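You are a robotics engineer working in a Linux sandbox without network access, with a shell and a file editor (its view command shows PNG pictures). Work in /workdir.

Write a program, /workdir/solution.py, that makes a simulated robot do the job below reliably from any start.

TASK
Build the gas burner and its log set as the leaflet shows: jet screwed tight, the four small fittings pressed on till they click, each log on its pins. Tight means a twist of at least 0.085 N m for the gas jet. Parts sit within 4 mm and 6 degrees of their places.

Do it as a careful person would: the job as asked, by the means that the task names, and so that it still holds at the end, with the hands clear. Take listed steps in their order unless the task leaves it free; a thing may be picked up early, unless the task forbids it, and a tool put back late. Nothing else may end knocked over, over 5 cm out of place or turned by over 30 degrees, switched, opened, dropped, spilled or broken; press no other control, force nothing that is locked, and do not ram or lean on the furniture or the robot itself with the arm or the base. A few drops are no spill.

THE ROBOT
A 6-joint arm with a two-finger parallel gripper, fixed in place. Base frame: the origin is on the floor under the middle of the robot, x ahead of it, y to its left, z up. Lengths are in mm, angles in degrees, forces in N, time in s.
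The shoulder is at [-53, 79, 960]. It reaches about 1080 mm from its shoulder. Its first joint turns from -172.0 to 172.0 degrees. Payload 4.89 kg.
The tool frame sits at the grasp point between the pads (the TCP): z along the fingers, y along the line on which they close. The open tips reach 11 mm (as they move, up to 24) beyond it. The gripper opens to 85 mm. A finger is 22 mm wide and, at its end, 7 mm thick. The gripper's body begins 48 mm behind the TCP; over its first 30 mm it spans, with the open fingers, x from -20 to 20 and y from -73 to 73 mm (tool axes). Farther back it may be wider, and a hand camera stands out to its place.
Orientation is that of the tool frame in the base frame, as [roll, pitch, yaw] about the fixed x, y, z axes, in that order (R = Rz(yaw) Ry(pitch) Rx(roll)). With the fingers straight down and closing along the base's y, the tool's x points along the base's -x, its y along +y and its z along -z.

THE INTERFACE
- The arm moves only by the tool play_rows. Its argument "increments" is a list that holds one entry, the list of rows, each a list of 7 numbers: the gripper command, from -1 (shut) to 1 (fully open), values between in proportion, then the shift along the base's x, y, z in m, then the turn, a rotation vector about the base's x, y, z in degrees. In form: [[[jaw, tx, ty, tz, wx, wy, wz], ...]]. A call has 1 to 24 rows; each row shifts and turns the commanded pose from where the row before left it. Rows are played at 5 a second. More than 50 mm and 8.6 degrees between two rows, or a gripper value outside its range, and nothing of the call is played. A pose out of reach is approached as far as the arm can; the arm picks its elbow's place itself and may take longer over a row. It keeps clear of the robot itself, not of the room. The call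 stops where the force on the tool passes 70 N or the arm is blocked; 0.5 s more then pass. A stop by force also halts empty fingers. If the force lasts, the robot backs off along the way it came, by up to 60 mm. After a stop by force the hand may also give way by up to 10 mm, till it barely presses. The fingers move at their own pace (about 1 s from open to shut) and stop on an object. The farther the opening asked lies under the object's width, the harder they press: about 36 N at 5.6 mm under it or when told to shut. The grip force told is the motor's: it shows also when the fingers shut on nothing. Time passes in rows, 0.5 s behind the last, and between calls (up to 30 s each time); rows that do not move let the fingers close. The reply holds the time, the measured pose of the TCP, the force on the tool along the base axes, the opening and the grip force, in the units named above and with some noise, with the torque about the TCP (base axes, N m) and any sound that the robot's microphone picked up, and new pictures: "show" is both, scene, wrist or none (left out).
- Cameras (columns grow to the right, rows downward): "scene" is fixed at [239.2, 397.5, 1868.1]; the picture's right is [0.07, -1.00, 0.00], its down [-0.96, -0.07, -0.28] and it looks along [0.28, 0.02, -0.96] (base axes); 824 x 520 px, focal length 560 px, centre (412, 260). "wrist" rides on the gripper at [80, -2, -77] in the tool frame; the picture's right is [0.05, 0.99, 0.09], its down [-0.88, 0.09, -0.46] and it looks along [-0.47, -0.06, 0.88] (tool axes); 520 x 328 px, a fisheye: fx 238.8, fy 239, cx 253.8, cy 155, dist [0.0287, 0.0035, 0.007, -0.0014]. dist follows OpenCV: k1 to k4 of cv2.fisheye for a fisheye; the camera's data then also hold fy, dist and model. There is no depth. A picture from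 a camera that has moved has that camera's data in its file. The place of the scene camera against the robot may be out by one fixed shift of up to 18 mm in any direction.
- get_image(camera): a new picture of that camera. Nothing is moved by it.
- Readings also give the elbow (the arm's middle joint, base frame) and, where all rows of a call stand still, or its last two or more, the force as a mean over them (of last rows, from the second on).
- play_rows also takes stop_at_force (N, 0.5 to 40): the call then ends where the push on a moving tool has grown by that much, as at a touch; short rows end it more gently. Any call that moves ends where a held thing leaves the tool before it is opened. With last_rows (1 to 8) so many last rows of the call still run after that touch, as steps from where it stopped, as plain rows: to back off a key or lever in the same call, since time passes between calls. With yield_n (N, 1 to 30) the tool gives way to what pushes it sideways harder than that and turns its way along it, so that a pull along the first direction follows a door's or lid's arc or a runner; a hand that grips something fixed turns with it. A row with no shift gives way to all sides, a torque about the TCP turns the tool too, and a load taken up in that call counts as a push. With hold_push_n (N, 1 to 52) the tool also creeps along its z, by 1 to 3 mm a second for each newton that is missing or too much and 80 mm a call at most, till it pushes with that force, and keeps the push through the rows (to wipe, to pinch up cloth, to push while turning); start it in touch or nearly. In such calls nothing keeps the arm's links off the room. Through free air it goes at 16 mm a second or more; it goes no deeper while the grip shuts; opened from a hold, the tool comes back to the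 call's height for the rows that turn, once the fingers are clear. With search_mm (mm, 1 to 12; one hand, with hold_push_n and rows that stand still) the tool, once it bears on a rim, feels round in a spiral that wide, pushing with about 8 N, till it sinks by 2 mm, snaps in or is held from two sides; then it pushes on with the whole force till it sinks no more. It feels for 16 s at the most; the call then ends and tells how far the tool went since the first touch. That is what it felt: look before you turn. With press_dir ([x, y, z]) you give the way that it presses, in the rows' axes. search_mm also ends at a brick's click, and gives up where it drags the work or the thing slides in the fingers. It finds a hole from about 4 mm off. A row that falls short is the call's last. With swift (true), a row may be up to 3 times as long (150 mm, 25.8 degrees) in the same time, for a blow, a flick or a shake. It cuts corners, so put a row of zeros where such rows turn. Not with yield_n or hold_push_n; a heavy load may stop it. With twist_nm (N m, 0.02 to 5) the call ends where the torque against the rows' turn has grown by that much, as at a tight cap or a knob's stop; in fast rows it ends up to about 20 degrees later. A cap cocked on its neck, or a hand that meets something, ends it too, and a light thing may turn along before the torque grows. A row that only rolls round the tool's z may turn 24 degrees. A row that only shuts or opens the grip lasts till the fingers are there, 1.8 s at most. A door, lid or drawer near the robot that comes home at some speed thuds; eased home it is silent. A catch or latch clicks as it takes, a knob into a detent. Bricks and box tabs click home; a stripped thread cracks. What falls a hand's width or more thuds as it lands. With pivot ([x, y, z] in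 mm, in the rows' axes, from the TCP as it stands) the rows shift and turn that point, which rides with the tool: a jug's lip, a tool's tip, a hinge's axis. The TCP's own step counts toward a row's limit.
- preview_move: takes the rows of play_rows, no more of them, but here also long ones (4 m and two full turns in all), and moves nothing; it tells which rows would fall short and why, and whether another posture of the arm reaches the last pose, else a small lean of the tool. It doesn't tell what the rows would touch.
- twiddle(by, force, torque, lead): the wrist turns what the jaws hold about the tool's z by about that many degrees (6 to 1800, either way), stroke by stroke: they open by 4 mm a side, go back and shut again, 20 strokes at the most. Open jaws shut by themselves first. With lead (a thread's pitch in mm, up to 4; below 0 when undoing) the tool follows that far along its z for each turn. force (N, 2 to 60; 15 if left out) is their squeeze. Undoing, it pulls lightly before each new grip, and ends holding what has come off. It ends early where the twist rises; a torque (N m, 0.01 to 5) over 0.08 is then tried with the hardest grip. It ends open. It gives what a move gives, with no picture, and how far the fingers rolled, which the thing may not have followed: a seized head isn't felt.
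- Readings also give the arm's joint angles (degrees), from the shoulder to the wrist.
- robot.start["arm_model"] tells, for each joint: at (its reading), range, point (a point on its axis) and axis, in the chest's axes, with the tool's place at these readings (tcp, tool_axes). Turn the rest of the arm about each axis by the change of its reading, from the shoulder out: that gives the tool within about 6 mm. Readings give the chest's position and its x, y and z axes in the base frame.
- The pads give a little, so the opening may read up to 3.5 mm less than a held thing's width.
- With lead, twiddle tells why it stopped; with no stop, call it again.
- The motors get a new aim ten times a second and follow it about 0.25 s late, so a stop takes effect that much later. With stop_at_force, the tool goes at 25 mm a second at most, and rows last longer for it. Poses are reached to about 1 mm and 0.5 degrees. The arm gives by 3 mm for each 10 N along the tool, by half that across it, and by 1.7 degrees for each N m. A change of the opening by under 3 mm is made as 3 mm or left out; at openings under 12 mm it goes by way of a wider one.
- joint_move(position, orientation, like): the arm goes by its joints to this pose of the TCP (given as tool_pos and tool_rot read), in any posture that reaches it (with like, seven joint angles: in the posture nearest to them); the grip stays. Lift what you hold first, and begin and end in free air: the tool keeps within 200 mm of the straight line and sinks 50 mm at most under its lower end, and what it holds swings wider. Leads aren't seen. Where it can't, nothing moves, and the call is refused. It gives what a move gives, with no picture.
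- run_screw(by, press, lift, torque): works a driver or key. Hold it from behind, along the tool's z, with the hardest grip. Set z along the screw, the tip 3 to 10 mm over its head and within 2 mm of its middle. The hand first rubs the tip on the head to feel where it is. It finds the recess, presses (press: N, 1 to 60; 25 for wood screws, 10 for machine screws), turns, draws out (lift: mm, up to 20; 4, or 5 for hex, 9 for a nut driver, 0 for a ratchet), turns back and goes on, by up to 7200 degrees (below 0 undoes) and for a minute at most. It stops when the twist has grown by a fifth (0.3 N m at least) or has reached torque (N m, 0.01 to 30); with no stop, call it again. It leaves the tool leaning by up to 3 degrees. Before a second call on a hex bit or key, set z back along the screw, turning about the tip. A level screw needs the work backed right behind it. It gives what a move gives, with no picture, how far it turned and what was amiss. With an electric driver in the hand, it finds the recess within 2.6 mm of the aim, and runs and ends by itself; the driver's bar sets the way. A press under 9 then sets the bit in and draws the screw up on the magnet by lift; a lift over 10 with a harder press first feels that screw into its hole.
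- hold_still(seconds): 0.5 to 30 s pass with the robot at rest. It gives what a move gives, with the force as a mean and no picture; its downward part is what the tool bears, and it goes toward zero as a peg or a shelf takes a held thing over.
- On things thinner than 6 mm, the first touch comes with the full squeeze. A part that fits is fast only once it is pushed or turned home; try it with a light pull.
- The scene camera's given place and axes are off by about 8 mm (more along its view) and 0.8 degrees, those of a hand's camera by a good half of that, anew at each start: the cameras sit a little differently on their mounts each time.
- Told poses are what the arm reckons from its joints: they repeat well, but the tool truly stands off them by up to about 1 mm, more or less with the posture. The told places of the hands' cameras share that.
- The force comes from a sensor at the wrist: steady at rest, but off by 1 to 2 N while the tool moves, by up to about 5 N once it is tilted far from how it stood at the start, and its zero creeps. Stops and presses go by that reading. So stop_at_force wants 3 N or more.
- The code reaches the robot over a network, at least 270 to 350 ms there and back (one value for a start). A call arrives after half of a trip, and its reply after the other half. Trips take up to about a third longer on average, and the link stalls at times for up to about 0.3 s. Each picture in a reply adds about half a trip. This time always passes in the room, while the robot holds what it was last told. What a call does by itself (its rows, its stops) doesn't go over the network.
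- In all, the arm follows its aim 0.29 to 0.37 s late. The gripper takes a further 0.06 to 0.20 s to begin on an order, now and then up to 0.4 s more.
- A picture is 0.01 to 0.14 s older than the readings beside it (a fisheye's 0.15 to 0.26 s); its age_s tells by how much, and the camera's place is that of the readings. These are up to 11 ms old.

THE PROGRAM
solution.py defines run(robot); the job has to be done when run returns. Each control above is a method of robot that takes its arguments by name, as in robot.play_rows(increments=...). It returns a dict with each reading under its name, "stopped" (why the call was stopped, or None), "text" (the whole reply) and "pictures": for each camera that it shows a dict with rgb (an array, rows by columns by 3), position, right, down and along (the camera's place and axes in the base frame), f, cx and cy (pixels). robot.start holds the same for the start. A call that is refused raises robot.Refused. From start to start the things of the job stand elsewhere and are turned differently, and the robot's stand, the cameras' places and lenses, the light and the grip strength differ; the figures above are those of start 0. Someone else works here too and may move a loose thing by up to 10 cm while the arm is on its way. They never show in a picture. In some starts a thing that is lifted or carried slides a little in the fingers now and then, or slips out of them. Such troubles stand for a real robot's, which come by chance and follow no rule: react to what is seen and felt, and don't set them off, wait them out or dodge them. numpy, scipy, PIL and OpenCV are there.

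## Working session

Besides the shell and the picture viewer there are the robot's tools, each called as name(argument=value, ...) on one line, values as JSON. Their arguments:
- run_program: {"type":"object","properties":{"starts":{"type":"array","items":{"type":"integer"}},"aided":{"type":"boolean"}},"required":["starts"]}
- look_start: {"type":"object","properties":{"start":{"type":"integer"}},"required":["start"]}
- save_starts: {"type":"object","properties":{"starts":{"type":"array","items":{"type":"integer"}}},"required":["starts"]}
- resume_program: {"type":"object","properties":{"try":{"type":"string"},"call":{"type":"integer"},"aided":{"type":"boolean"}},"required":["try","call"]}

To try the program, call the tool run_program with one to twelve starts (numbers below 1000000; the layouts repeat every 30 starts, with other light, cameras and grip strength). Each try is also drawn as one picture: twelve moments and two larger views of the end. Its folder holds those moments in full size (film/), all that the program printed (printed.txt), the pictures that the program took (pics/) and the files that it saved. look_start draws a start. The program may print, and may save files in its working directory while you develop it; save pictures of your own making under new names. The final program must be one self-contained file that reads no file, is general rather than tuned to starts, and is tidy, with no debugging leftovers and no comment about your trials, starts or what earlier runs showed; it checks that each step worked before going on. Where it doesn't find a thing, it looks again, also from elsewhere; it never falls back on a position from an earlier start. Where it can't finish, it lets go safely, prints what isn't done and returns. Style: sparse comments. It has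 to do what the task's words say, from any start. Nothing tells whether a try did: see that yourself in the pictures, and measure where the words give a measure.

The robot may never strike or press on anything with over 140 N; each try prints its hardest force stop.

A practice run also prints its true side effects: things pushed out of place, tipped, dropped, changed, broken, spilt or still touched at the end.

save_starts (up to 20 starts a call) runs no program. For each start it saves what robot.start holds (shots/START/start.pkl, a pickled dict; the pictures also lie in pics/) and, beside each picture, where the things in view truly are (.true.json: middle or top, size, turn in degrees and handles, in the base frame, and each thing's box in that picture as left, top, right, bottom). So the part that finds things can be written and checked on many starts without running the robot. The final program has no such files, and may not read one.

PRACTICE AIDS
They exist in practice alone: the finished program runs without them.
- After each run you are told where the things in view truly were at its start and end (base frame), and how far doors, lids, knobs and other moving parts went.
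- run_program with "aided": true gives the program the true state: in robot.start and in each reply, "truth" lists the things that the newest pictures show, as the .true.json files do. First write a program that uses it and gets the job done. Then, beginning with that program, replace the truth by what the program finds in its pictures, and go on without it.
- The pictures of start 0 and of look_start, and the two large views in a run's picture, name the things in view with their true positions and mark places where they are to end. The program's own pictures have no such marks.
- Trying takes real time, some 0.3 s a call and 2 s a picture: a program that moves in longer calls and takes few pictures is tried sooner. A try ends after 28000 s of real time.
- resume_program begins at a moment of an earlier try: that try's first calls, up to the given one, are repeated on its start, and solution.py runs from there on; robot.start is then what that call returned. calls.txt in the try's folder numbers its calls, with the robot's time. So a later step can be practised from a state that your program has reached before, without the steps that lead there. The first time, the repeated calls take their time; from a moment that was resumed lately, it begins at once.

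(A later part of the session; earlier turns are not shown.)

run_program(starts=[600,601,602,603,604,605,606,607,608,609])

```text
start 600: the program ran to its end; ended at 1000 s after 452 calls; force stops 0; side effects: none; picture: runs/098_start600/film.png
truly, at the start (base frame, mm): burner bar middle [358.0, 583.0, 753.0], turned 38.0 degrees; grate bar middle [644.0, 172.0, 777.0], turned -55.0 degrees; grate bar middle [684.0, 84.0, 777.0], turned 147.0 degrees; oak log middle [347.0, 880.0, 763.0], turned 57.0 degrees; ash log middle [300.0, 670.0, 763.0], turned -119.0 degrees; birch log middle [758.0, 82.0, 750.0], turned -135.0 degrees; charred log middle [733.0, 479.0, 750.0], turned 140.0 degrees; birch log middle [863.0, 312.0, 750.0], turned -46.0 degrees; gas jet middle [510.0, 183.0, 748.0], turned 144.0 degrees; pilot hood middle [882.0, 36.0, 747.0], turned 69.0 degrees; spark electrode middle [790.0, 294.0, 747.0], turned -168.0 degrees; flame sensor middle [486.0, 270.0, 745.0], turned -173.0 degrees; igniter button middle [564.0, 219.0, 749.0], turned -146.0 degrees; wooden rest middle [341.0, 561.0, 742.0], turned -49.0 degrees
truly, at the end (base frame, mm): burner bar middle [553.0, 444.0, 783.0], turned -52.0 degrees; grate bar middle [506.0, 505.0, 793.0], turned -52.0 degrees; grate bar middle [604.0, 379.0, 793.0], turned 128.0 degrees; oak log middle [591.0, 469.0, 835.0], turned 128.0 degrees; ash log middle [520.0, 414.0, 835.0], turned -52.0 degrees; birch log middle [604.0, 380.0, 856.0], turned -167.0 degrees; charred log middle [555.0, 442.0, 856.0], turned 38.0 degrees; birch log middle [507.0, 505.0, 856.0], turned -117.0 degrees; pilot hood middle [421.0, 446.0, 776.0], turned 143.0 degrees; spark electrode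 middle [448.0, 410.0, 778.0], turned -82.0 degrees; flame sensor middle [476.0, 374.0, 780.0], turned -85.0 degrees; igniter button middle [540.0, 291.0, 769.0], turned -110.0 degrees; burner pan middle [541.0, 431.0, 763.0], turned -52.0 degrees; wooden rest middle [341.0, 561.0, 742.0], turned -49.0 degrees; leaflet middle [828.0, 665.0, 871.0], turned -56.0 degrees
gas jet: tightened with 0.23 N m
The burner and its log set are built.

start 601: the program ran to its end; ended at 1357 s after 580 calls; force stops 0; side effects: none; picture: runs/098_start601/film.png
truly, at the start (base frame, mm): burner bar middle [346.0, 677.0, 758.0], turned 65.0 degrees; grate bar middle [615.0, 312.0, 782.0], turned 75.0 degrees; grate bar middle [787.0, 270.0, 782.0], turned -78.0 degrees; oak log middle [353.0, 847.0, 767.0], turned 57.0 degrees; ash log middle [208.0, 892.0, 767.0], turned -166.0 degrees; birch log middle [846.0, 178.0, 755.0], turned -150.0 degrees; charred log middle [806.0, 479.0, 755.0], turned 167.0 degrees; birch log middle [943.0, 589.0, 755.0], turned 132.0 degrees; gas jet middle [683.0, 708.0, 752.0], turned 42.0 degrees; pilot hood middle [501.0, 388.0, 752.0], turned 146.0 degrees; spark electrode middle [469.0, 437.0, 751.0], turned 59.0 degrees; flame sensor middle [845.0, 364.0, 750.0], turned -1.0 degrees; igniter button middle [738.0, 445.0, 753.0], turned -125.0 degrees; wooden rest middle [355.0, 661.0, 747.0], turned -27.0 degrees; burner pan middle [571.0, 602.0, 768.0], turned -32.0 degrees
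truly, at the end (base frame, mm): burner bar middle [578.0, 618.0, 788.0], turned -31.0 degrees; grate bar middle [512.0, 659.0, 798.0], turned -31.0 degrees; grate bar middle [649.0, 576.0, 798.0], turned -31.0 degrees; oak log middle [604.0, 655.0, 839.0], turned -31.0 degrees; ash log middle [556.0, 578.0, 839.0], turned 149.0 degrees; birch log middle [648.0, 576.0, 861.0], turned 34.0 degrees; charred log middle [580.0, 617.0, 861.0], turned -121.0 degrees; birch log middle [512.0, 658.0, 861.0], turned -96.0 degrees; pilot hood middle [453.0, 573.0, 781.0], turned 149.0 degrees; spark electrode middle [492.0, 549.0, 783.0], turned -89.0 degrees; flame sensor middle [530.0, 526.0, 785.0], turned -59.0 degrees; igniter button middle [620.0, 471.0, 773.0], turned 113.0 degrees; burner pan middle [571.0, 602.0, 768.0], turned -31.0 degrees; wooden rest middle [355.0, 661.0, 747.0], turned -27.0 degrees; leaflet middle [746.0, 864.0, 875.0], turned -34.0 degrees
gas jet: tightened with 0.26 N m
The burner and its log set are built.

start 602: the program ran to its end; ended at 1088 s after 465 calls; force stops 0; side effects: none; picture: runs/098_start602/film.png
truly, at the start (base frame, mm): burner bar middle [621.0, -212.0, 745.0], turned -49.0 degrees; grate bar middle [278.0, -549.0, 770.0], turned -114.0 degrees; grate bar middle [167.0, -612.0, 770.0], turned -167.0 degrees; oak log middle [894.0, -83.0, 755.0], turned -26.0 degrees; ash log middle [738.0, -119.0, 755.0], turned 136.0 degrees; birch log middle [106.0, -766.0, 743.0], turned -167.0 degrees; charred log middle [472.0, -781.0, 743.0], turned -139.0 degrees; birch log middle [331.0, -725.0, 743.0], turned -135.0 degrees; gas jet middle [55.0, -673.0, 740.0], turned 7.0 degrees; pilot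 hood middle [279.0, -381.0, 739.0], turned 104.0 degrees; spark electrode middle [400.0, -631.0, 739.0], turned -2.0 degrees; flame sensor middle [285.0, -486.0, 738.0], turned 137.0 degrees; igniter button middle [495.0, -630.0, 741.0], turned -89.0 degrees; burner pan middle [506.0, -397.0, 756.0], turned -133.0 degrees; wooden rest middle [661.0, -229.0, 735.0], turned -152.0 degrees; leaflet middle [767.0, -570.0, 863.0], turned -123.0 degrees
truly, at the end (base frame, mm): burner bar middle [521.0, -407.0, 776.0], turned -133.0 degrees; grate bar middle [574.0, -350.0, 786.0], turned -132.0 degrees; grate bar middle [465.0, -468.0, 786.0], turned 48.0 degrees; oak log middle [553.0, -439.0, 827.0], turned -132.0 degrees; ash log middle [486.0, -379.0, 827.0], turned -133.0 degrees; birch log middle [466.0, -468.0, 849.0], turned 113.0 degrees; charred log middle [519.0, -409.0, 849.0], turned 138.0 degrees; birch log middle [573.0, -350.0, 849.0], turned 162.0 degrees; pilot hood middle [500.0, -276.0, 769.0], turned 66.0 degrees; spark electrode middle [469.0, -309.0, 771.0], turned -177.0 degrees; flame sensor middle [439.0, -342.0, 773.0], turned 167.0 degrees; igniter button middle [368.0, -420.0, 761.0], turned -11.0 degrees; burner pan middle [506.0, -397.0, 756.0], turned -132.0 degrees; wooden rest middle [661.0, -229.0, 735.0], turned -152.0 degrees; leaflet middle [767.0, -570.0, 863.0], turned -123.0 degrees
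gas jet: tightened with 0.24 N m
The burner and its log set are built.

start 603: the program ran to its end; ended at 1099 s after 493 calls; force stops 0; side effects: none; picture: runs/098_start603/film.png
truly, at the start (base frame, mm): burner bar middle [587.0, 715.0, 746.0], turned 136.0 degrees; grate bar middle [857.0, 82.0, 776.0], turned 102.0 degrees; grate bar middle [654.0, 224.0, 776.0], turned -84.0 degrees; oak log middle [337.0, 744.0, 761.0], turned 54.0 degrees; ash log middle [200.0, 779.0, 761.0], turned 26.0 degrees; birch log middle [869.0, 460.0, 749.0], turned 151.0 degrees; charred log middle [784.0, 168.0, 749.0], turned 37.0 degrees; birch log middle [848.0, 369.0, 749.0], turned 121.0 degrees; gas jet middle [740.0, 273.0, 746.0], turned 74.0 degrees; pilot hood middle [492.0, 326.0, 746.0], turned 157.0 degrees; spark electrode middle [622.0, 299.0, 745.0], turned 151.0 degrees; flame sensor middle [751.0, 511.0, 744.0], turned 84.0 degrees; igniter button middle [693.0, 400.0, 747.0], turned 151.0 degrees
truly, at the end (base frame, mm): 
gas jet: tightened with 0.21 N m
The burner and its log set are built.

start 604: the program ran to its end; ended at 1305 s after 562 calls; force stops 0; side effects: none; picture: runs/098_start604/film.png
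truly, at the start (base frame, mm): burner bar middle [254.0, 711.0, 748.0], turned 64.0 degrees; grate bar middle [676.0, 516.0, 772.0], turned -44.0 degrees; grate bar middle [650.0, 369.0, 772.0], turned -34.0 degrees; oak log middle [165.0, 747.0, 758.0], turned 59.0 degrees; ash log middle [-33.0, 827.0, 758.0], turned 174.0 degrees; birch log middle [820.0, 342.0, 745.0], turned -57.0 degrees; charred log middle [814.0, 648.0, 745.0], turned -135.0 degrees; birch log middle [644.0, 716.0, 745.0], turned 145.0 degrees; gas jet middle [402.0, 471.0, 743.0], turned 125.0 degrees; pilot hood middle [686.0, 279.0, 742.0], turned -31.0 degrees; spark electrode middle [751.0, 471.0, 742.0], turned 71.0 degrees; flame sensor middle [443.0, 777.0, 740.0], turned 38.0 degrees; igniter button middle [468.0, 386.0, 744.0], turned -63.0 degrees
truly, at the end (base frame, mm): burner bar middle [439.0, 639.0, 778.0], turned -30.0 degrees; grate bar middle [371.0, 678.0, 788.0], turned -30.0 degrees; grate bar middle [510.0, 598.0, 788.0], turned -30.0 degrees; oak log middle [463.0, 677.0, 830.0], turned -30.0 degrees; ash log middle [418.0, 599.0, 830.0], turned 150.0 degrees; birch log middle [509.0, 597.0, 851.0], turned 35.0 degrees; charred log middle [440.0, 637.0, 851.0], turned 60.0 degrees; birch log middle [372.0, 677.0, 851.0], turned 85.0 degrees; pilot hood middle [315.0, 590.0, 771.0], turned -169.0 degrees; spark electrode middle [354.0, 567.0, 773.0], turned -44.0 degrees; flame sensor middle [392.0, 545.0, 775.0], turned -45.0 degrees; igniter button middle [483.0, 492.0, 764.0], turned 59.0 degrees; burner pan middle [432.0, 622.0, 758.0], turned -30.0 degrees; wooden rest middle [245.0, 727.0, 737.0], turned -30.0 degrees; leaflet middle [563.0, 960.0, 866.0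], turned -33.0 degrees
gas jet: tightened with 0.33 N m
pilot hood: the part slipped out of the fingers
The burner and its log set are built.

start 605: the program ran to its end; ended at 1100 s after 480 calls; force stops 0; side effects: none; picture: runs/098_start605/film.png
truly, at the start (base frame, mm): burner bar middle [681.0, 19.0, 759.0], turned 146.0 degrees; grate bar middle [328.0, -330.0, 785.0], turned -114.0 degrees; grate bar middle [300.0, -400.0, 785.0], turned -124.0 degrees; oak log middle [783.0, 66.0, 771.0], turned -51.0 degrees; ash log middle [762.0, 196.0, 771.0], turned -38.0 degrees; birch log middle [357.0, -261.0, 758.0], turned -47.0 degrees; charred log middle [292.0, -538.0, 758.0], turned -74.0 degrees; birch log middle [457.0, -414.0, 758.0], turned 73.0 degrees; gas jet middle [183.0, -446.0, 756.0], turned 139.0 degrees; pilot hood middle [575.0, -569.0, 755.0], turned -44.0 degrees; spark electrode middle [446.0, -82.0, 755.0], turned -58.0 degrees; flame sensor middle [373.0, -476.0, 753.0], turned -141.0 degrees; igniter button middle [603.0, -410.0, 757.0], turned 127.0 degrees; burner pan middle [576.0, -167.0, 771.0], turned -126.0 degrees
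truly, at the end (base frame, mm): burner bar middle [591.0, -175.0, 791.0], turned -126.0 degrees; grate bar middle [637.0, -113.0, 801.0], turned -126.0 degrees; grate bar middle [543.0, -242.0, 801.0], turned 54.0 degrees; oak log middle [626.0, -204.0, 843.0], turned -126.0 degrees; ash log middle [554.0, -151.0, 843.0], turned -126.0 degrees; birch log middle [637.0, -113.0, 864.0], turned 169.0 degrees; charred log middle [590.0, -178.0, 864.0], turned -36.0 degrees; birch log middle [543.0, -241.0, 864.0], turned 119.0 degrees; pilot hood middle [556.0, -47.0, 784.0], turned 99.0 degrees; spark electrode middle [529.0, -84.0, 786.0], turned -128.0 degrees; flame sensor middle [503.0, -120.0, 788.0], turned -126.0 degrees; igniter button middle [441.0, -204.0, 777.0], turned 91.0 degrees; burner pan middle [576.0, -167.0, 771.0], turned -126.0 degrees; wooden rest middle [708.0, 32.0, 750.0], turned -139.0 degrees; leaflet middle [913.0, -320.0, 879.0], turned -131.0 degrees
gas jet: tightened with 0.29 N m
The burner and its log set are built.

start 606: the program ran to its end; ended at 1166 s after 521 calls; force stops 0; side effects: none; picture: runs/098_start606/film.png
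truly, at the start (base frame, mm): burner bar middle [338.0, 650.0, 748.0], turned 48.0 degrees; grate bar middle [895.0, 381.0, 772.0], turned 71.0 degrees; grate bar middle [724.0, 294.0, 772.0], turned -118.0 degrees; oak log middle [334.0, 791.0, 757.0], turned 59.0 degrees; ash log middle [181.0, 862.0, 757.0], turned -104.0 degrees; birch log middle [923.0, 233.0, 745.0], turned 168.0 degrees; charred log middle [709.0, 199.0, 745.0], turned -13.0 degrees; birch log middle [743.0, 503.0, 745.0], turned -127.0 degrees; gas jet middle [594.0, 671.0, 742.0], turned -38.0 degrees; pilot hood middle [609.0, 315.0, 742.0], turned 151.0 degrees; spark electrode middle [579.0, 269.0, 741.0], turned 74.0 degrees; flame sensor middle [491.0, 290.0, 740.0], turned -85.0 degrees; igniter button middle [818.0, 160.0, 743.0], turned 97.0 degrees
truly, at the end (base frame, mm): burner bar middle [518.0, 547.0, 778.0], turned -38.0 degrees; grate bar middle [583.0, 496.0, 788.0], turned 141.0 degrees; grate bar middle [458.0, 595.0, 788.0], turned -38.0 degrees; oak log middle [548.0, 581.0, 829.0], turned -39.0 degrees; ash log middle [492.0, 511.0, 829.0], turned 141.0 degrees; birch log middle [582.0, 497.0, 851.0], turned 26.0 degrees; charred log middle [520.0, 546.0, 851.0], turned 51.0 degrees; birch log middle [459.0, 596.0, 851.0], turned 76.0 degrees; pilot hood middle [389.0, 517.0, 771.0], turned 139.0 degrees; spark electrode middle [424.0, 489.0, 773.0], turned -40.0 degrees; flame sensor middle [459.0, 461.0, 775.0], turned -68.0 degrees; igniter button middle [541.0, 396.0, 763.0], turned -105.0 degrees; burner pan middle [509.0, 532.0, 758.0], turned -39.0 degrees; wooden rest middle [346.0, 670.0, 737.0], turned -41.0 degrees; leaflet middle [750.0, 797.0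, 865.0], turned -41.0 degrees
gas jet: tightened with 0.32 N m
The burner and its log set are built.

start 607: the program ran to its end; ended at 1100 s after 465 calls; force stops 0; side effects: none; picture: runs/098_start607/film.png
truly, at the start (base frame, mm): burner bar middle [143.0, 701.0, 758.0], turned 56.0 degrees; grate bar middle [50.0, 926.0, 782.0], turned 159.0 degrees; grate bar middle [547.0, 395.0, 782.0], turned -25.0 degrees; oak log middle [58.0, 765.0, 768.0], turned 63.0 degrees; ash log middle [371.0, 397.0, 768.0], turned -39.0 degrees; birch log middle [810.0, 532.0, 755.0], turned 122.0 degrees; charred log middle [619.0, 299.0, 755.0], turned 32.0 degrees; birch log middle [695.0, 433.0, 755.0], turned 48.0 degrees; gas jet middle [497.0, 758.0, 753.0], turned -125.0 degrees; pilot hood middle [605.0, 514.0, 752.0], turned -140.0 degrees; spark electrode middle [722.0, 273.0, 752.0], turned -31.0 degrees; flame sensor middle [609.0, 367.0, 750.0], turned -85.0 degrees; igniter button middle [585.0, 633.0, 754.0], turned 140.0 degrees; burner pan middle [388.0, 612.0, 768.0], turned -43.0 degrees
truly, at the end (base frame, mm): burner bar middle [398.0, 627.0, 788.0], turned -43.0 degrees; grate bar middle [458.0, 571.0, 798.0], turned -43.0 degrees; grate bar middle [341.0, 680.0, 798.0], turned 137.0 degrees; oak log middle [430.0, 659.0, 840.0], turned 137.0 degrees; ash log middle [369.0, 592.0, 840.0], turned -43.0 degrees; birch log middle [458.0, 571.0, 861.0], turned -158.0 degrees; charred log middle [400.0, 626.0, 861.0], turned -133.0 degrees; birch log middle [342.0, 680.0, 861.0], turned 72.0 degrees; pilot hood middle [267.0, 607.0, 781.0], turned 148.0 degrees; spark electrode middle [299.0, 576.0, 783.0],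 turned -42.0 degrees; flame sensor middle [332.0, 546.0, 785.0], turned -55.0 degrees; igniter button middle [409.0, 474.0, 774.0], turned -159.0 degrees; burner pan middle [388.0, 612.0, 768.0], turned -43.0 degrees; wooden rest middle [135.0, 681.0, 747.0], turned -43.0 degrees; leaflet middle [651.0, 838.0, 876.0], turned -35.0 degrees
gas jet: tightened with 0.21 N m
burner bar: the part slipped out of the fingers
The burner and its log set are built.

start 608: the program ran to its end; ended at 1325 s after 560 calls; force stops 0; side effects: none; picture: runs/098_start608/film.png
truly, at the start (base frame, mm): burner bar middle [147.0, 673.0, 754.0], turned 67.0 degrees; grate bar middle [526.0, 389.0, 777.0], turned -44.0 degrees; grate bar middle [638.0, 177.0, 777.0], turned 67.0 degrees; oak log middle [165.0, 870.0, 763.0], turned 49.0 degrees; ash log middle [26.0, 947.0, 763.0], turned -123.0 degrees; birch log middle [683.0, 288.0, 750.0], turned -69.0 degrees; charred log middle [642.0, 462.0, 750.0], turned -40.0 degrees; birch log middle [738.0, 539.0, 750.0], turned -179.0 degrees; gas jet middle [475.0, 470.0, 748.0], turned -128.0 degrees; pilot hood middle [383.0, 368.0, 747.0], turned 169.0 degrees; spark electrode middle [527.0, 628.0, 747.0], turned -169.0 degrees; flame sensor middle [549.0, 310.0, 746.0], turned 150.0 degrees; igniter button middle [419.0, 778.0, 749.0], turned -123.0 degrees
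truly, at the end (base frame, mm): burner bar middle [350.0, 609.0, 784.0], turned -38.0 degrees; grate bar middle [288.0, 656.0, 793.0], turned 143.0 degrees; grate bar middle [415.0, 559.0, 793.0], turned 142.0 degrees; oak log middle [379.0, 643.0, 835.0], turned -38.0 degrees; ash log middle [324.0, 571.0, 835.0], turned -38.0 degrees; birch log middle [414.0, 559.0, 856.0], turned 27.0 degrees; charred log middle [351.0, 608.0, 856.0], turned 53.0 degrees; birch log middle [289.0, 655.0, 856.0], turned 78.0 degrees; pilot hood middle [221.0, 577.0, 777.0], turned 155.0 degrees; spark electrode middle [257.0, 550.0, 779.0], turned -142.0 degrees; flame sensor middle [293.0, 522.0, 781.0], turned -54.0 degrees; igniter button middle [376.0, 458.0, 769.0], turned -172.0 degrees; burner pan middle [341.0, 594.0, 763.0], turned -38.0 degrees; wooden rest middle [151.0, 703.0, 742.0], turned -39.0 degrees; leaflet middle [529.0, 889.0, 871.0], turned -36.0 degrees
gas jet: tightened with 0.30 N m
The burner and its log set are built.

start 609: the program ran to its end; ended at 1160 s after 491 calls; force stops 0; side effects: none; picture: runs/098_start609/film.png
truly, at the start (base frame, mm): burner bar middle [634.0, -267.0, 763.0], turned 128.0 degrees; grate bar middle [250.0, -287.0, 787.0], turned 138.0 degrees; grate bar middle [192.0, -524.0, 787.0], turned -76.0 degrees; oak log middle [879.0, -64.0, 773.0], turned -66.0 degrees; ash log middle [676.0, -134.0, 773.0], turned -22.0 degrees; birch log middle [63.0, -568.0, 760.0], turned -35.0 degrees; charred log middle [444.0, -772.0, 760.0], turned 126.0 degrees; birch log middle [244.0, -737.0, 760.0], turned -30.0 degrees; gas jet middle [232.0, -406.0, 758.0], turned -159.0 degrees; pilot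 hood middle [168.0, -481.0, 757.0], turned -151.0 degrees; spark electrode middle [290.0, -619.0, 757.0], turned -32.0 degrees; flame sensor middle [119.0, -647.0, 755.0], turned 147.0 degrees; igniter button middle [396.0, -584.0, 759.0], turned -145.0 degrees; wooden rest middle [617.0, -228.0, 752.0], turned -132.0 degrees; burner pan middle [445.0, -361.0, 773.0], turned -139.0 degrees; leaflet middle [735.0, -578.0, 881.0], turned -142.0 degrees
truly, at the end (base frame, mm): burner bar middle [459.0, -373.0, 793.0], turned -140.0 degrees; grate bar middle [518.0, -323.0, 803.0], turned 41.0 degrees; grate bar middle [396.0, -427.0, 803.0], turned 41.0 degrees; oak log middle [486.0, -409.0, 845.0], turned 41.0 degrees; ash log middle [427.0, -341.0, 845.0], turned 40.0 degrees; birch log middle [396.0, -426.0, 866.0], turned 106.0 degrees; charred log middle [457.0, -375.0, 866.0], turned -49.0 degrees; birch log middle [516.0, -323.0, 866.0], turned 156.0 degrees; pilot hood middle [453.0, -240.0, 786.0], turned 72.0 degrees; spark electrode middle [419.0, -270.0, 788.0], turned -140.0 degrees; flame sensor middle [385.0, -299.0, 790.0], turned -124.0 degrees; igniter button middle [305.0, -367.0, 779.0], turned 147.0 degrees; burner pan middle [445.0, -361.0, 773.0], turned -139.0 degrees; wooden rest middle [617.0, -228.0, 752.0], turned -132.0 degrees; leaflet middle [735.0, -578.0, 881.0], turned -142.0 degrees
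gas jet: tightened with 0.28 N m
The burner and its log set are built.
```

View /workdir/runs/098_start603/film.png

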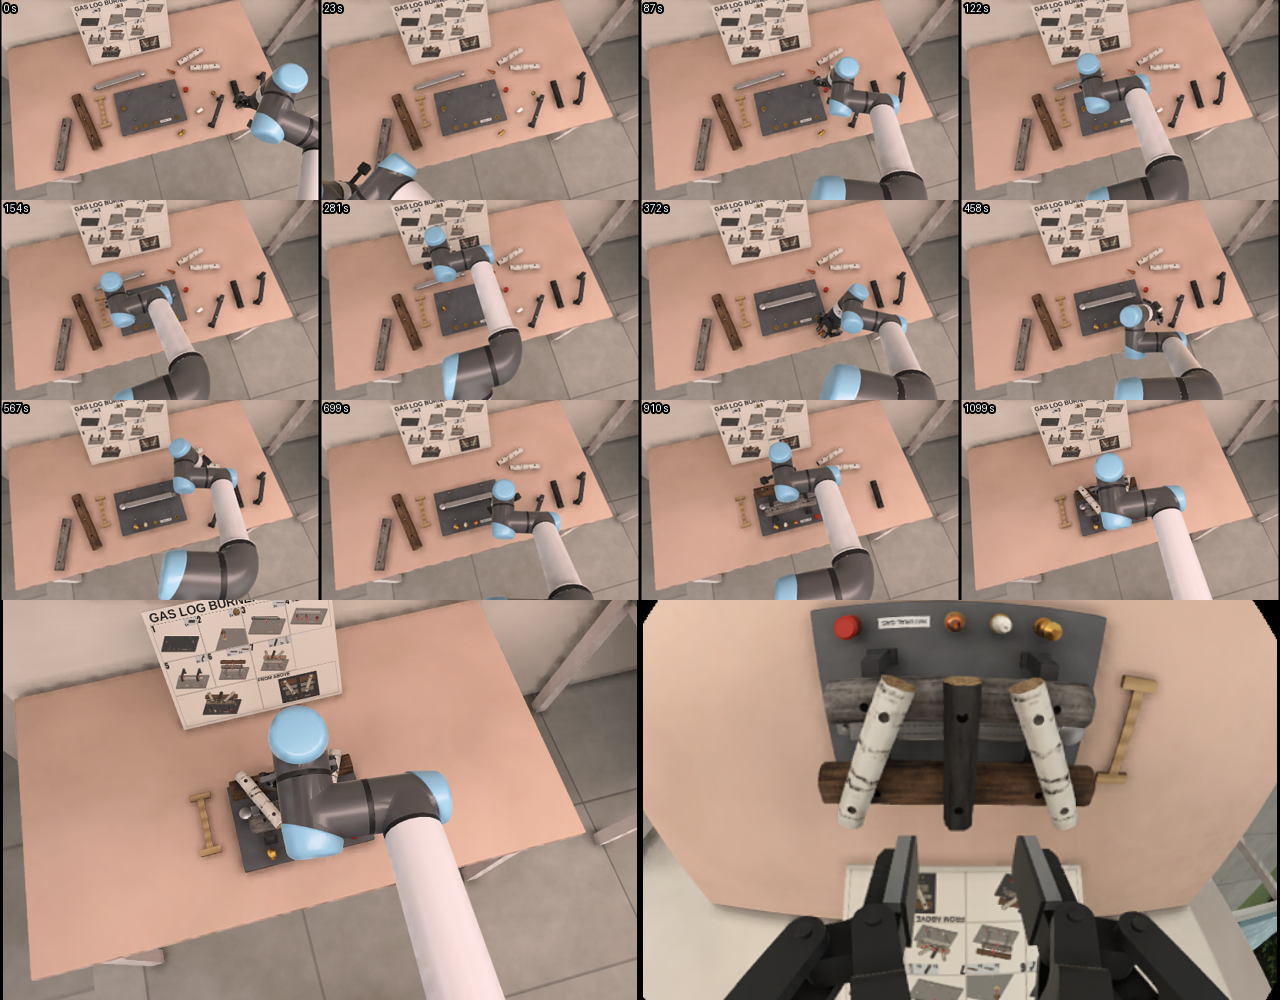

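```bash
cd /workdir; md5sum solution.py dev/final_098.py runs/098_start609/solution.py
```

```text
2ff66917826e38241f2d23b5b5ef0c89  solution.py
2ff66917826e38241f2d23b5b5ef0c89  dev/final_098.py
2ff66917826e38241f2d23b5b5ef0c89  runs/098_start609/solution.py
```

run_program(starts=[610,611,612,613,614,615,616,617,618,619])

```text
start 610: the program ran to its end; ended at 1258 s after 519 calls; force stops 0; side effects: none; picture: runs/099_start610/film.png
truly, at the start (base frame, mm): burner bar middle [370.0, 830.0, 757.0], turned 59.0 degrees; grate bar middle [623.0, 268.0, 780.0], turned 55.0 degrees; grate bar middle [632.0, 412.0, 780.0], turned -27.0 degrees; oak log middle [276.0, 836.0, 766.0], turned -114.0 degrees; ash log middle [142.0, 882.0, 766.0], turned -155.0 degrees; birch log middle [801.0, 264.0, 753.0], turned -115.0 degrees; charred log middle [746.0, 512.0, 753.0], turned 121.0 degrees; birch log middle [903.0, 524.0, 753.0], turned -53.0 degrees; gas jet middle [730.0, 700.0, 751.0], turned -30.0 degrees; pilot hood middle [628.0, 693.0, 750.0], turned -23.0 degrees; spark electrode middle [504.0, 371.0, 750.0], turned -83.0 degrees; flame sensor middle [350.0, 502.0, 749.0], turned -158.0 degrees; igniter button middle [454.0, 405.0, 752.0], turned -121.0 degrees
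truly, at the end (base frame, mm): burner bar middle [507.0, 632.0, 787.0], turned -53.0 degrees; grate bar middle [461.0, 693.0, 796.0], turned 127.0 degrees; grate bar middle [557.0, 565.0, 796.0], turned -53.0 degrees; oak log middle [545.0, 656.0, 838.0], turned 127.0 degrees; ash log middle [473.0, 602.0, 838.0], turned 127.0 degrees; birch log middle [556.0, 566.0, 859.0], turned 12.0 degrees; charred log middle [509.0, 629.0, 859.0], turned -143.0 degrees; birch log middle [461.0, 693.0, 859.0], turned -118.0 degrees; pilot hood middle [374.0, 635.0, 780.0], turned -53.0 degrees; spark electrode middle [401.0, 599.0, 782.0], turned -159.0 degrees; flame sensor middle [428.0, 563.0, 784.0], turned -85.0 degrees; igniter button middle [491.0, 479.0, 772.0], turned 172.0 degrees; burner pan middle [495.0, 619.0, 766.0], turned -53.0 degrees; wooden rest middle [358.0, 819.0, 745.0], turned -24.0 degrees; leaflet middle [756.0, 847.0, 874.0], turned -35.0 degrees
gas jet: tightened with 0.21 N m
The burner and its log set are built.

start 611: the program ran to its end; ended at 1156 s after 502 calls; force stops 0; side effects: none; picture: runs/099_start611/film.png
truly, at the start (base frame, mm): burner bar middle [566.0, 397.0, 746.0], turned 29.0 degrees; grate bar middle [700.0, -93.0, 770.0], turned -60.0 degrees; grate bar middle [672.0, -183.0, 770.0], turned -53.0 degrees; oak log middle [598.0, 635.0, 756.0], turned -149.0 degrees; ash log middle [562.0, 505.0, 756.0], turned 28.0 degrees; birch log middle [998.0, -45.0, 743.0], turned -104.0 degrees; charred log middle [679.0, -309.0, 743.0], turned -44.0 degrees; birch log middle [849.0, -181.0, 743.0], turned -50.0 degrees; gas jet middle [795.0, 16.0, 741.0], turned 29.0 degrees; pilot hood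 middle [969.0, 118.0, 740.0], turned 106.0 degrees; spark electrode middle [678.0, -15.0, 740.0], turned 82.0 degrees; flame sensor middle [848.0, 105.0, 738.0], turned -37.0 degrees; igniter button middle [829.0, -9.0, 742.0], turned 117.0 degrees; wooden rest middle [597.0, 413.0, 735.0], turned -60.0 degrees; burner pan middle [648.0, 192.0, 756.0], turned -127.0 degrees
truly, at the end (base frame, mm): burner bar middle [664.0, 184.0, 776.0], turned -127.0 degrees; grate bar middle [710.0, 246.0, 786.0], turned 53.0 degrees; grate bar middle [614.0, 118.0, 786.0], turned 53.0 degrees; oak log middle [698.0, 156.0, 828.0], turned 52.0 degrees; ash log middle [626.0, 210.0, 828.0], turned 53.0 degrees; birch log middle [711.0, 246.0, 849.0], turned -12.0 degrees; charred log middle [662.0, 183.0, 849.0], turned -37.0 degrees; birch log middle [615.0, 120.0, 849.0], turned 118.0 degrees; pilot hood middle [630.0, 312.0, 769.0], turned 111.0 degrees; spark electrode middle [603.0, 277.0, 771.0], turned 143.0 degrees; flame sensor middle [576.0, 241.0, 773.0], turned 113.0 degrees; igniter button middle [513.0, 157.0, 762.0], turned 98.0 degrees; burner pan middle [648.0, 193.0, 756.0], turned -127.0 degrees; wooden rest middle [597.0, 413.0, 735.0], turned -60.0 degrees; leaflet middle [940.0, 392.0, 864.0], turned -72.0 degrees
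gas jet: tightened with 0.34 N m
The burner and its log set are built.

start 612: the program ran to its end; ended at 1194 s after 533 calls; force stops 0; side effects: none; picture: runs/099_start612/film.png
truly, at the start (base frame, mm): burner bar middle [431.0, 758.0, 753.0], turned 42.0 degrees; grate bar middle [892.0, 477.0, 777.0], turned -163.0 degrees; grate bar middle [685.0, 311.0, 777.0], turned 6.0 degrees; oak log middle [291.0, 705.0, 762.0], turned 55.0 degrees; ash log middle [274.0, 954.0, 762.0], turned -92.0 degrees; birch log middle [736.0, 395.0, 750.0], turned -53.0 degrees; charred log middle [823.0, 416.0, 750.0], turned -44.0 degrees; birch log middle [740.0, 211.0, 750.0], turned 37.0 degrees; gas jet middle [952.0, 338.0, 747.0], turned 59.0 degrees; pilot hood middle [656.0, 660.0, 747.0], turned 20.0 degrees; spark electrode middle [880.0, 272.0, 746.0], turned 29.0 degrees; flame sensor middle [869.0, 156.0, 745.0], turned 66.0 degrees; igniter button middle [548.0, 271.0, 748.0], turned -102.0 degrees
truly, at the end (base frame, mm): burner bar middle [525.0, 535.0, 783.0], turned -42.0 degrees; grate bar middle [587.0, 481.0, 793.0], turned 138.0 degrees; grate bar middle [467.0, 586.0, 793.0], turned 138.0 degrees; oak log middle [557.0, 567.0, 834.0], turned 139.0 degrees; ash log middle [497.0, 500.0, 834.0], turned 139.0 degrees; birch log middle [468.0, 586.0, 856.0], turned -106.0 degrees; charred log middle [527.0, 533.0, 856.0], turned -132.0 degrees; birch log middle [586.0, 481.0, 856.0], turned -157.0 degrees; pilot hood middle [394.0, 512.0, 776.0], turned 153.0 degrees; spark electrode middle [427.0, 482.0, 778.0], turned -56.0 degrees; flame sensor middle [461.0, 452.0, 780.0], turned -87.0 degrees; igniter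 button middle [540.0, 382.0, 768.0], turned -131.0 degrees; burner pan middle [515.0, 520.0, 763.0], turned -42.0 degrees; wooden rest middle [442.0, 745.0, 742.0], turned -41.0 degrees; leaflet middle [770.0, 798.0, 870.0], turned -42.0 degrees
gas jet: tightened with 0.24 N m
The burner and its log set are built.

start 613: the program ran to its end; ended at 1189 s after 502 calls; force stops 0; side effects: none; picture: runs/099_start613/film.png
truly, at the start (base frame, mm): burner bar middle [414.0, 654.0, 746.0], turned 40.0 degrees; grate bar middle [826.0, 402.0, 770.0], turned 59.0 degrees; grate bar middle [685.0, 131.0, 770.0], turned -63.0 degrees; oak log middle [346.0, 740.0, 756.0], turned 41.0 degrees; ash log middle [259.0, 877.0, 756.0], turned -28.0 degrees; birch log middle [801.0, 221.0, 743.0], turned 148.0 degrees; charred log middle [721.0, 51.0, 743.0], turned -8.0 degrees; birch log middle [856.0, 261.0, 743.0], turned -50.0 degrees; gas jet middle [584.0, 152.0, 741.0], turned -81.0 degrees; pilot hood middle [703.0, 351.0, 740.0], turned 34.0 degrees; spark electrode middle [820.0, 73.0, 740.0], turned -14.0 degrees; flame sensor middle [446.0, 273.0, 738.0], turned -65.0 degrees; igniter button middle [614.0, 286.0, 742.0], turned 59.0 degrees
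truly, at the end (base frame, mm): burner bar middle [532.0, 481.0, 776.0], turned -51.0 degrees; grate bar middle [484.0, 542.0, 786.0], turned 129.0 degrees; grate bar middle [585.0, 417.0, 786.0], turned 129.0 degrees; oak log middle [569.0, 508.0, 828.0], turned -51.0 degrees; ash log middle [499.0, 451.0, 828.0], turned 129.0 degrees; birch log middle [485.0, 541.0, 849.0], turned -116.0 degrees; charred log middle [534.0, 480.0, 849.0], turned 39.0 degrees; birch log middle [584.0, 417.0, 849.0], turned 14.0 degrees; pilot hood middle [400.0, 480.0, 769.0], turned 142.0 degrees; spark electrode middle [428.0, 445.0, 771.0], turned -36.0 degrees; flame sensor middle [456.0, 410.0, 773.0], turned -80.0 degrees; igniter button middle [523.0, 328.0, 762.0], turned 26.0 degrees; burner pan middle [520.0, 468.0, 756.0], turned -51.0 degrees; wooden rest middle [430.0, 685.0, 735.0], turned -42.0 degrees; leaflet middle [697.0, 740.0, 864.0], turned -49.0 degrees
gas jet: tightened with 0.27 N m
birch log: the part slipped out of the fingers
The burner and its log set are built.

start 614: the program ran to its end; ended at 1143 s after 512 calls; force stops 0; side effects: none; picture: runs/099_start614/film.png
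truly, at the start (base frame, mm): burner bar middle [365.0, 673.0, 752.0], turned 44.0 degrees; grate bar middle [849.0, 483.0, 778.0], turned 22.0 degrees; grate bar middle [586.0, 253.0, 778.0], turned 11.0 degrees; oak log middle [162.0, 841.0, 764.0], turned 35.0 degrees; ash log middle [222.0, 719.0, 764.0], turned 57.0 degrees; birch log middle [700.0, 218.0, 751.0], turned 35.0 degrees; charred log middle [828.0, 187.0, 751.0], turned -150.0 degrees; birch log middle [787.0, 364.0, 751.0], turned -50.0 degrees; gas jet middle [594.0, 678.0, 749.0], turned -93.0 degrees; pilot hood middle [719.0, 447.0, 748.0], turned 105.0 degrees; spark electrode middle [655.0, 348.0, 748.0], turned 101.0 degrees; flame sensor middle [378.0, 438.0, 746.0], turned -77.0 degrees; igniter button middle [701.0, 519.0, 750.0], turned -31.0 degrees; burner pan middle [486.0, 533.0, 764.0], turned -47.0 degrees; wooden rest middle [340.0, 729.0, 743.0], turned -20.0 degrees
truly, at the end (base frame, mm): burner bar middle [497.0, 546.0, 784.0], turned -47.0 degrees; grate bar middle [554.0, 487.0, 794.0], turned 133.0 degrees; grate bar middle [445.0, 603.0, 794.0], turned 133.0 degrees; oak log middle [533.0, 577.0, 836.0], turned 133.0 degrees; ash log middle [467.0, 515.0, 836.0], turned 134.0 degrees; birch log middle [554.0, 488.0, 857.0], turned -162.0 degrees; charred log middle [501.0, 546.0, 857.0], turned -137.0 degrees; birch log middle [446.0, 603.0, 857.0], turned -111.0 degrees; pilot hood middle [365.0, 536.0, 777.0], turned 163.0 degrees; spark electrode middle [396.0, 503.0, 779.0], turned -44.0 degrees; flame sensor middle [427.0, 470.0, 781.0], turned -69.0 degrees; igniter button middle [499.0, 394.0, 770.0], turned -137.0 degrees; burner pan middle [486.0,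 533.0, 764.0], turned -47.0 degrees; wooden rest middle [340.0, 729.0, 743.0], turned -20.0 degrees; leaflet middle [729.0, 787.0, 872.0], turned -51.0 degrees
gas jet: tightened with 0.32 N m
grate bar: the part slipped out of the fingers
The burner and its log set are built.

start 615: the program ran to its end; ended at 1270 s after 531 calls; force stops 0; side effects: none; picture: runs/099_start615/film.png
truly, at the start (base frame, mm): burner bar middle [813.0, 68.0, 764.0], turned -24.0 degrees; grate bar middle [484.0, -315.0, 788.0], turned -113.0 degrees; grate bar middle [438.0, -393.0, 788.0], turned -123.0 degrees; oak log middle [942.0, 85.0, 773.0], turned -19.0 degrees; ash log middle [1004.0, 298.0, 773.0], turned -2.0 degrees; birch log middle [358.0, -540.0, 761.0], turned -114.0 degrees; charred log middle [638.0, -587.0, 761.0], turned 89.0 degrees; birch log middle [572.0, -419.0, 761.0], turned -129.0 degrees; gas jet middle [709.0, -366.0, 758.0], turned -4.0 degrees; pilot hood middle [627.0, -438.0, 758.0], turned -174.0 degrees; spark electrode middle [848.0, -221.0, 757.0], turned 97.0 degrees; flame sensor middle [750.0, -426.0, 756.0], turned -4.0 degrees; igniter button middle [513.0, -131.0, 759.0], turned 40.0 degrees
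truly, at the end (base frame, mm): burner bar middle [731.0, -140.0, 794.0], turned -106.0 degrees; grate bar middle [751.0, -65.0, 804.0], turned -105.0 degrees; grate bar middle [708.0, -219.0, 804.0], turned -105.0 degrees; oak log middle [773.0, -153.0, 845.0], turned 75.0 degrees; ash log middle [686.0, -130.0, 845.0], turned -105.0 degrees; birch log middle [709.0, -219.0, 867.0], turned 139.0 degrees; charred log middle [730.0, -142.0, 867.0], turned -15.0 degrees; birch log middle [751.0, -66.0, 867.0], turned -170.0 degrees; pilot hood middle [652.0, -32.0, 787.0], turned 107.0 degrees; spark electrode middle [640.0, -75.0, 789.0], turned -104.0 degrees; flame sensor middle [628.0, -119.0, 791.0], turned -165.0 degrees; igniter button middle [600.0, -220.0, 779.0], turned -156.0 degrees; burner pan middle [713.0, -137.0, 774.0], turned -106.0 degrees; wooden rest middle [816.0, 56.0, 753.0], turned -116.0 degrees; leaflet middle [1063.0, -250.0, 882.0], turned -123.0 degrees
gas jet: tightened with 0.36 N m
birch log: the part slipped out of the fingers
charred log: the part slipped out of the fingers
charred log: the part slipped out of the fingers
The burner and its log set are built.

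start 616: the program ran to its end; ended at 1130 s after 501 calls; force stops 0; side effects: none; picture: runs/099_start616/film.png
truly, at the start (base frame, mm): burner bar middle [393.0, 725.0, 759.0], turned 38.0 degrees; grate bar middle [701.0, 342.0, 783.0], turned 117.0 degrees; grate bar middle [715.0, 283.0, 783.0], turned -58.0 degrees; oak log middle [397.0, 853.0, 768.0], turned 33.0 degrees; ash log middle [168.0, 814.0, 768.0], turned -157.0 degrees; birch log middle [848.0, 224.0, 756.0], turned -38.0 degrees; charred log middle [891.0, 531.0, 756.0], turned -15.0 degrees; birch log middle [869.0, 383.0, 756.0], turned -48.0 degrees; gas jet middle [596.0, 290.0, 753.0], turned 171.0 degrees; pilot hood middle [404.0, 404.0, 752.0], turned -40.0 degrees; spark electrode middle [769.0, 485.0, 752.0], turned 19.0 degrees; flame sensor middle [524.0, 295.0, 751.0], turned 131.0 degrees; igniter button middle [717.0, 200.0, 754.0], turned 39.0 degrees
truly, at the end (base frame, mm): burner bar middle [549.0, 541.0, 789.0], turned -59.0 degrees; grate bar middle [509.0, 607.0, 799.0], turned -59.0 degrees; grate bar middle [591.0, 470.0, 799.0], turned -59.0 degrees; oak log middle [588.0, 561.0, 840.0], turned 121.0 degrees; ash log middle [511.0, 516.0, 840.0], turned -59.0 degrees; birch log middle [591.0, 471.0, 862.0], turned 6.0 degrees; charred log middle [550.0, 538.0, 862.0], turned -149.0 degrees; birch log middle [510.0, 606.0, 862.0], turned 56.0 degrees; pilot hood middle [417.0, 558.0, 782.0], turned 151.0 degrees; spark electrode middle [440.0, 519.0, 784.0], turned -74.0 degrees; flame sensor middle [464.0, 481.0, 786.0], turned -71.0 degrees; igniter button middle [518.0, 391.0, 774.0], turned -48.0 degrees; burner pan middle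 [535.0, 530.0, 769.0], turned -59.0 degrees; wooden rest middle [386.0, 744.0, 748.0], turned -57.0 degrees; leaflet middle [763.0, 851.0, 876.0], turned -48.0 degrees
gas jet: tightened with 0.26 N m
The burner and its log set are built.

start 617: the program ran to its end; ended at 1155 s after 482 calls; force stops 0; side effects: none; picture: runs/099_start617/film.png
truly, at the start (base frame, mm): burner bar middle [301.0, 605.0, 749.0], turned 69.0 degrees; grate bar middle [637.0, 267.0, 773.0], turned -34.0 degrees; grate bar middle [736.0, 278.0, 773.0], turned 138.0 degrees; oak log middle [170.0, 732.0, 758.0], turned -146.0 degrees; ash log middle [210.0, 580.0, 758.0], turned -118.0 degrees; birch log middle [858.0, 520.0, 746.0], turned -19.0 degrees; charred log middle [787.0, 90.0, 746.0], turned 134.0 degrees; birch log middle [864.0, 254.0, 746.0], turned 119.0 degrees; gas jet middle [742.0, 525.0, 743.0], turned 74.0 degrees; pilot hood middle [570.0, 284.0, 743.0], turned -50.0 degrees; spark electrode middle [599.0, 614.0, 742.0], turned 52.0 degrees; flame sensor middle [686.0, 414.0, 741.0], turned 9.0 degrees; igniter button middle [521.0, 279.0, 744.0], turned -105.0 degrees; wooden rest middle [302.0, 591.0, 738.0], turned -37.0 degrees
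truly, at the end (base frame, mm): burner bar middle [491.0, 503.0, 779.0], turned -36.0 degrees; grate bar middle [430.0, 549.0, 789.0], turned -37.0 degrees; grate bar middle [558.0, 453.0, 789.0], turned -37.0 degrees; oak log middle [521.0, 537.0, 830.0], turned -36.0 degrees; ash log middle [468.0, 465.0, 830.0], turned -37.0 degrees; birch log middle [430.0, 548.0, 852.0], turned -102.0 degrees; charred log middle [494.0, 502.0, 852.0], turned -127.0 degrees; birch log middle [557.0, 454.0, 852.0], turned -151.0 degrees; pilot hood middle [364.0, 468.0, 772.0], turned 159.0 degrees; spark electrode middle [400.0, 442.0, 774.0], turned -112.0 degrees; flame sensor middle [436.0, 415.0, 776.0], turned -66.0 degrees; igniter button middle [520.0, 352.0, 765.0], turned -50.0 degrees; burner pan middle [483.0, 487.0, 759.0], turned -37.0 degrees; wooden rest middle [302.0, 591.0, 738.0], turned -37.0 degrees; leaflet middle [595.0, 823.0, 867.0], turned -46.0 degrees
gas jet: tightened with 0.27 N m
The burner and its log set are built.

start 618: the program ran to its end; ended at 1131 s after 483 calls; force stops 0; side effects: none; picture: runs/099_start618/film.png
truly, at the start (base frame, mm): burner bar middle [251.0, 752.0, 749.0], turned 64.0 degrees; grate bar middle [559.0, 347.0, 773.0], turned -42.0 degrees; grate bar middle [21.0, 855.0, 773.0], turned -28.0 degrees; oak log middle [175.0, 797.0, 759.0], turned 57.0 degrees; ash log middle [784.0, 365.0, 759.0], turned 127.0 degrees; birch log middle [695.0, 268.0, 746.0], turned 123.0 degrees; charred log middle [838.0, 603.0, 746.0], turned 119.0 degrees; birch log middle [713.0, 654.0, 746.0], turned 39.0 degrees; gas jet middle [586.0, 499.0, 744.0], turned 100.0 degrees; pilot hood middle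 [315.0, 457.0, 743.0], turned 118.0 degrees; spark electrode middle [375.0, 416.0, 743.0], turned -116.0 degrees; flame sensor middle [514.0, 708.0, 741.0], turned 129.0 degrees; igniter button middle [489.0, 382.0, 745.0], turned 133.0 degrees; burner pan middle [404.0, 603.0, 759.0], turned -36.0 degrees
truly, at the end (base frame, mm): burner bar middle [412.0, 618.0, 779.0], turned -36.0 degrees; grate bar middle [349.0, 664.0, 789.0], turned 145.0 degrees; grate bar middle [479.0, 571.0, 789.0], turned 145.0 degrees; oak log middle [441.0, 654.0, 831.0], turned 144.0 degrees; ash log middle [388.0, 581.0, 831.0], turned -36.0 degrees; birch log middle [479.0, 571.0, 852.0], turned 29.0 degrees; charred log middle [415.0, 617.0, 852.0], turned -126.0 degrees; birch log middle [350.0, 663.0, 852.0], turned 79.0 degrees; pilot hood middle [284.0, 582.0, 772.0], turned 158.0 degrees; spark electrode middle [321.0, 556.0, 774.0], turned -37.0 degrees; flame sensor middle [358.0, 529.0, 776.0], turned -65.0 degrees; igniter button middle [443.0, 468.0, 765.0], turned 99.0 degrees; burner pan middle [404.0, 603.0, 759.0], turned -36.0 degrees; wooden rest middle [255.0, 767.0, 738.0], turned -35.0 degrees; leaflet middle [529.0, 900.0, 867.0], turned -30.0 degrees
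gas jet: tightened with 0.23 N m
The burner and its log set are built.

start 619: the program ran to its end; ended at 1039 s after 454 calls; force stops 0; side effects: none; picture: runs/099_start619/film.png
truly, at the start (base frame, mm): burner bar middle [337.0, 788.0, 761.0], turned 53.0 degrees; grate bar middle [662.0, 330.0, 784.0], turned -32.0 degrees; grate bar middle [807.0, 340.0, 784.0], turned -136.0 degrees; oak log middle [147.0, 861.0, 770.0], turned 60.0 degrees; ash log middle [247.0, 812.0, 770.0], turned -114.0 degrees; birch log middle [719.0, 229.0, 757.0], turned 70.0 degrees; charred log middle [751.0, 583.0, 757.0], turned 21.0 degrees; birch log middle [829.0, 397.0, 757.0], turned -46.0 degrees; gas jet middle [570.0, 275.0, 755.0], turned -17.0 degrees; pilot hood middle [536.0, 367.0, 754.0], turned 24.0 degrees; spark electrode middle [604.0, 355.0, 754.0], turned 126.0 degrees; flame sensor middle [472.0, 401.0, 752.0], turned -61.0 degrees; igniter button middle [788.0, 223.0, 756.0], turned 44.0 degrees
truly, at the end (base frame, mm): burner bar middle [495.0, 631.0, 790.0], turned -45.0 degrees; grate bar middle [439.0, 685.0, 800.0], turned -45.0 degrees; grate bar middle [553.0, 573.0, 800.0], turned 135.0 degrees; oak log middle [528.0, 661.0, 842.0], turned -44.0 degrees; ash log middle [465.0, 597.0, 842.0], turned 135.0 degrees; birch log middle [552.0, 573.0, 863.0], turned 21.0 degrees; charred log middle [496.0, 629.0, 863.0], turned -135.0 degrees; birch log middle [440.0, 684.0, 863.0], turned 70.0 degrees; pilot hood middle [362.0, 614.0, 783.0], turned 168.0 degrees; spark electrode middle [394.0, 583.0, 785.0], turned -61.0 degrees; flame sensor middle [426.0, 551.0, 787.0], turned -75.0 degrees; igniter button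 middle [501.0, 477.0, 776.0], turned -42.0 degrees; burner pan middle [484.0, 616.0, 770.0], turned -45.0 degrees; wooden rest middle [368.0, 805.0, 749.0], turned -40.0 degrees; leaflet middle [708.0, 881.0, 878.0], turned -47.0 degrees
gas jet: tightened with 0.32 N m
The burner and its log set are built.
```

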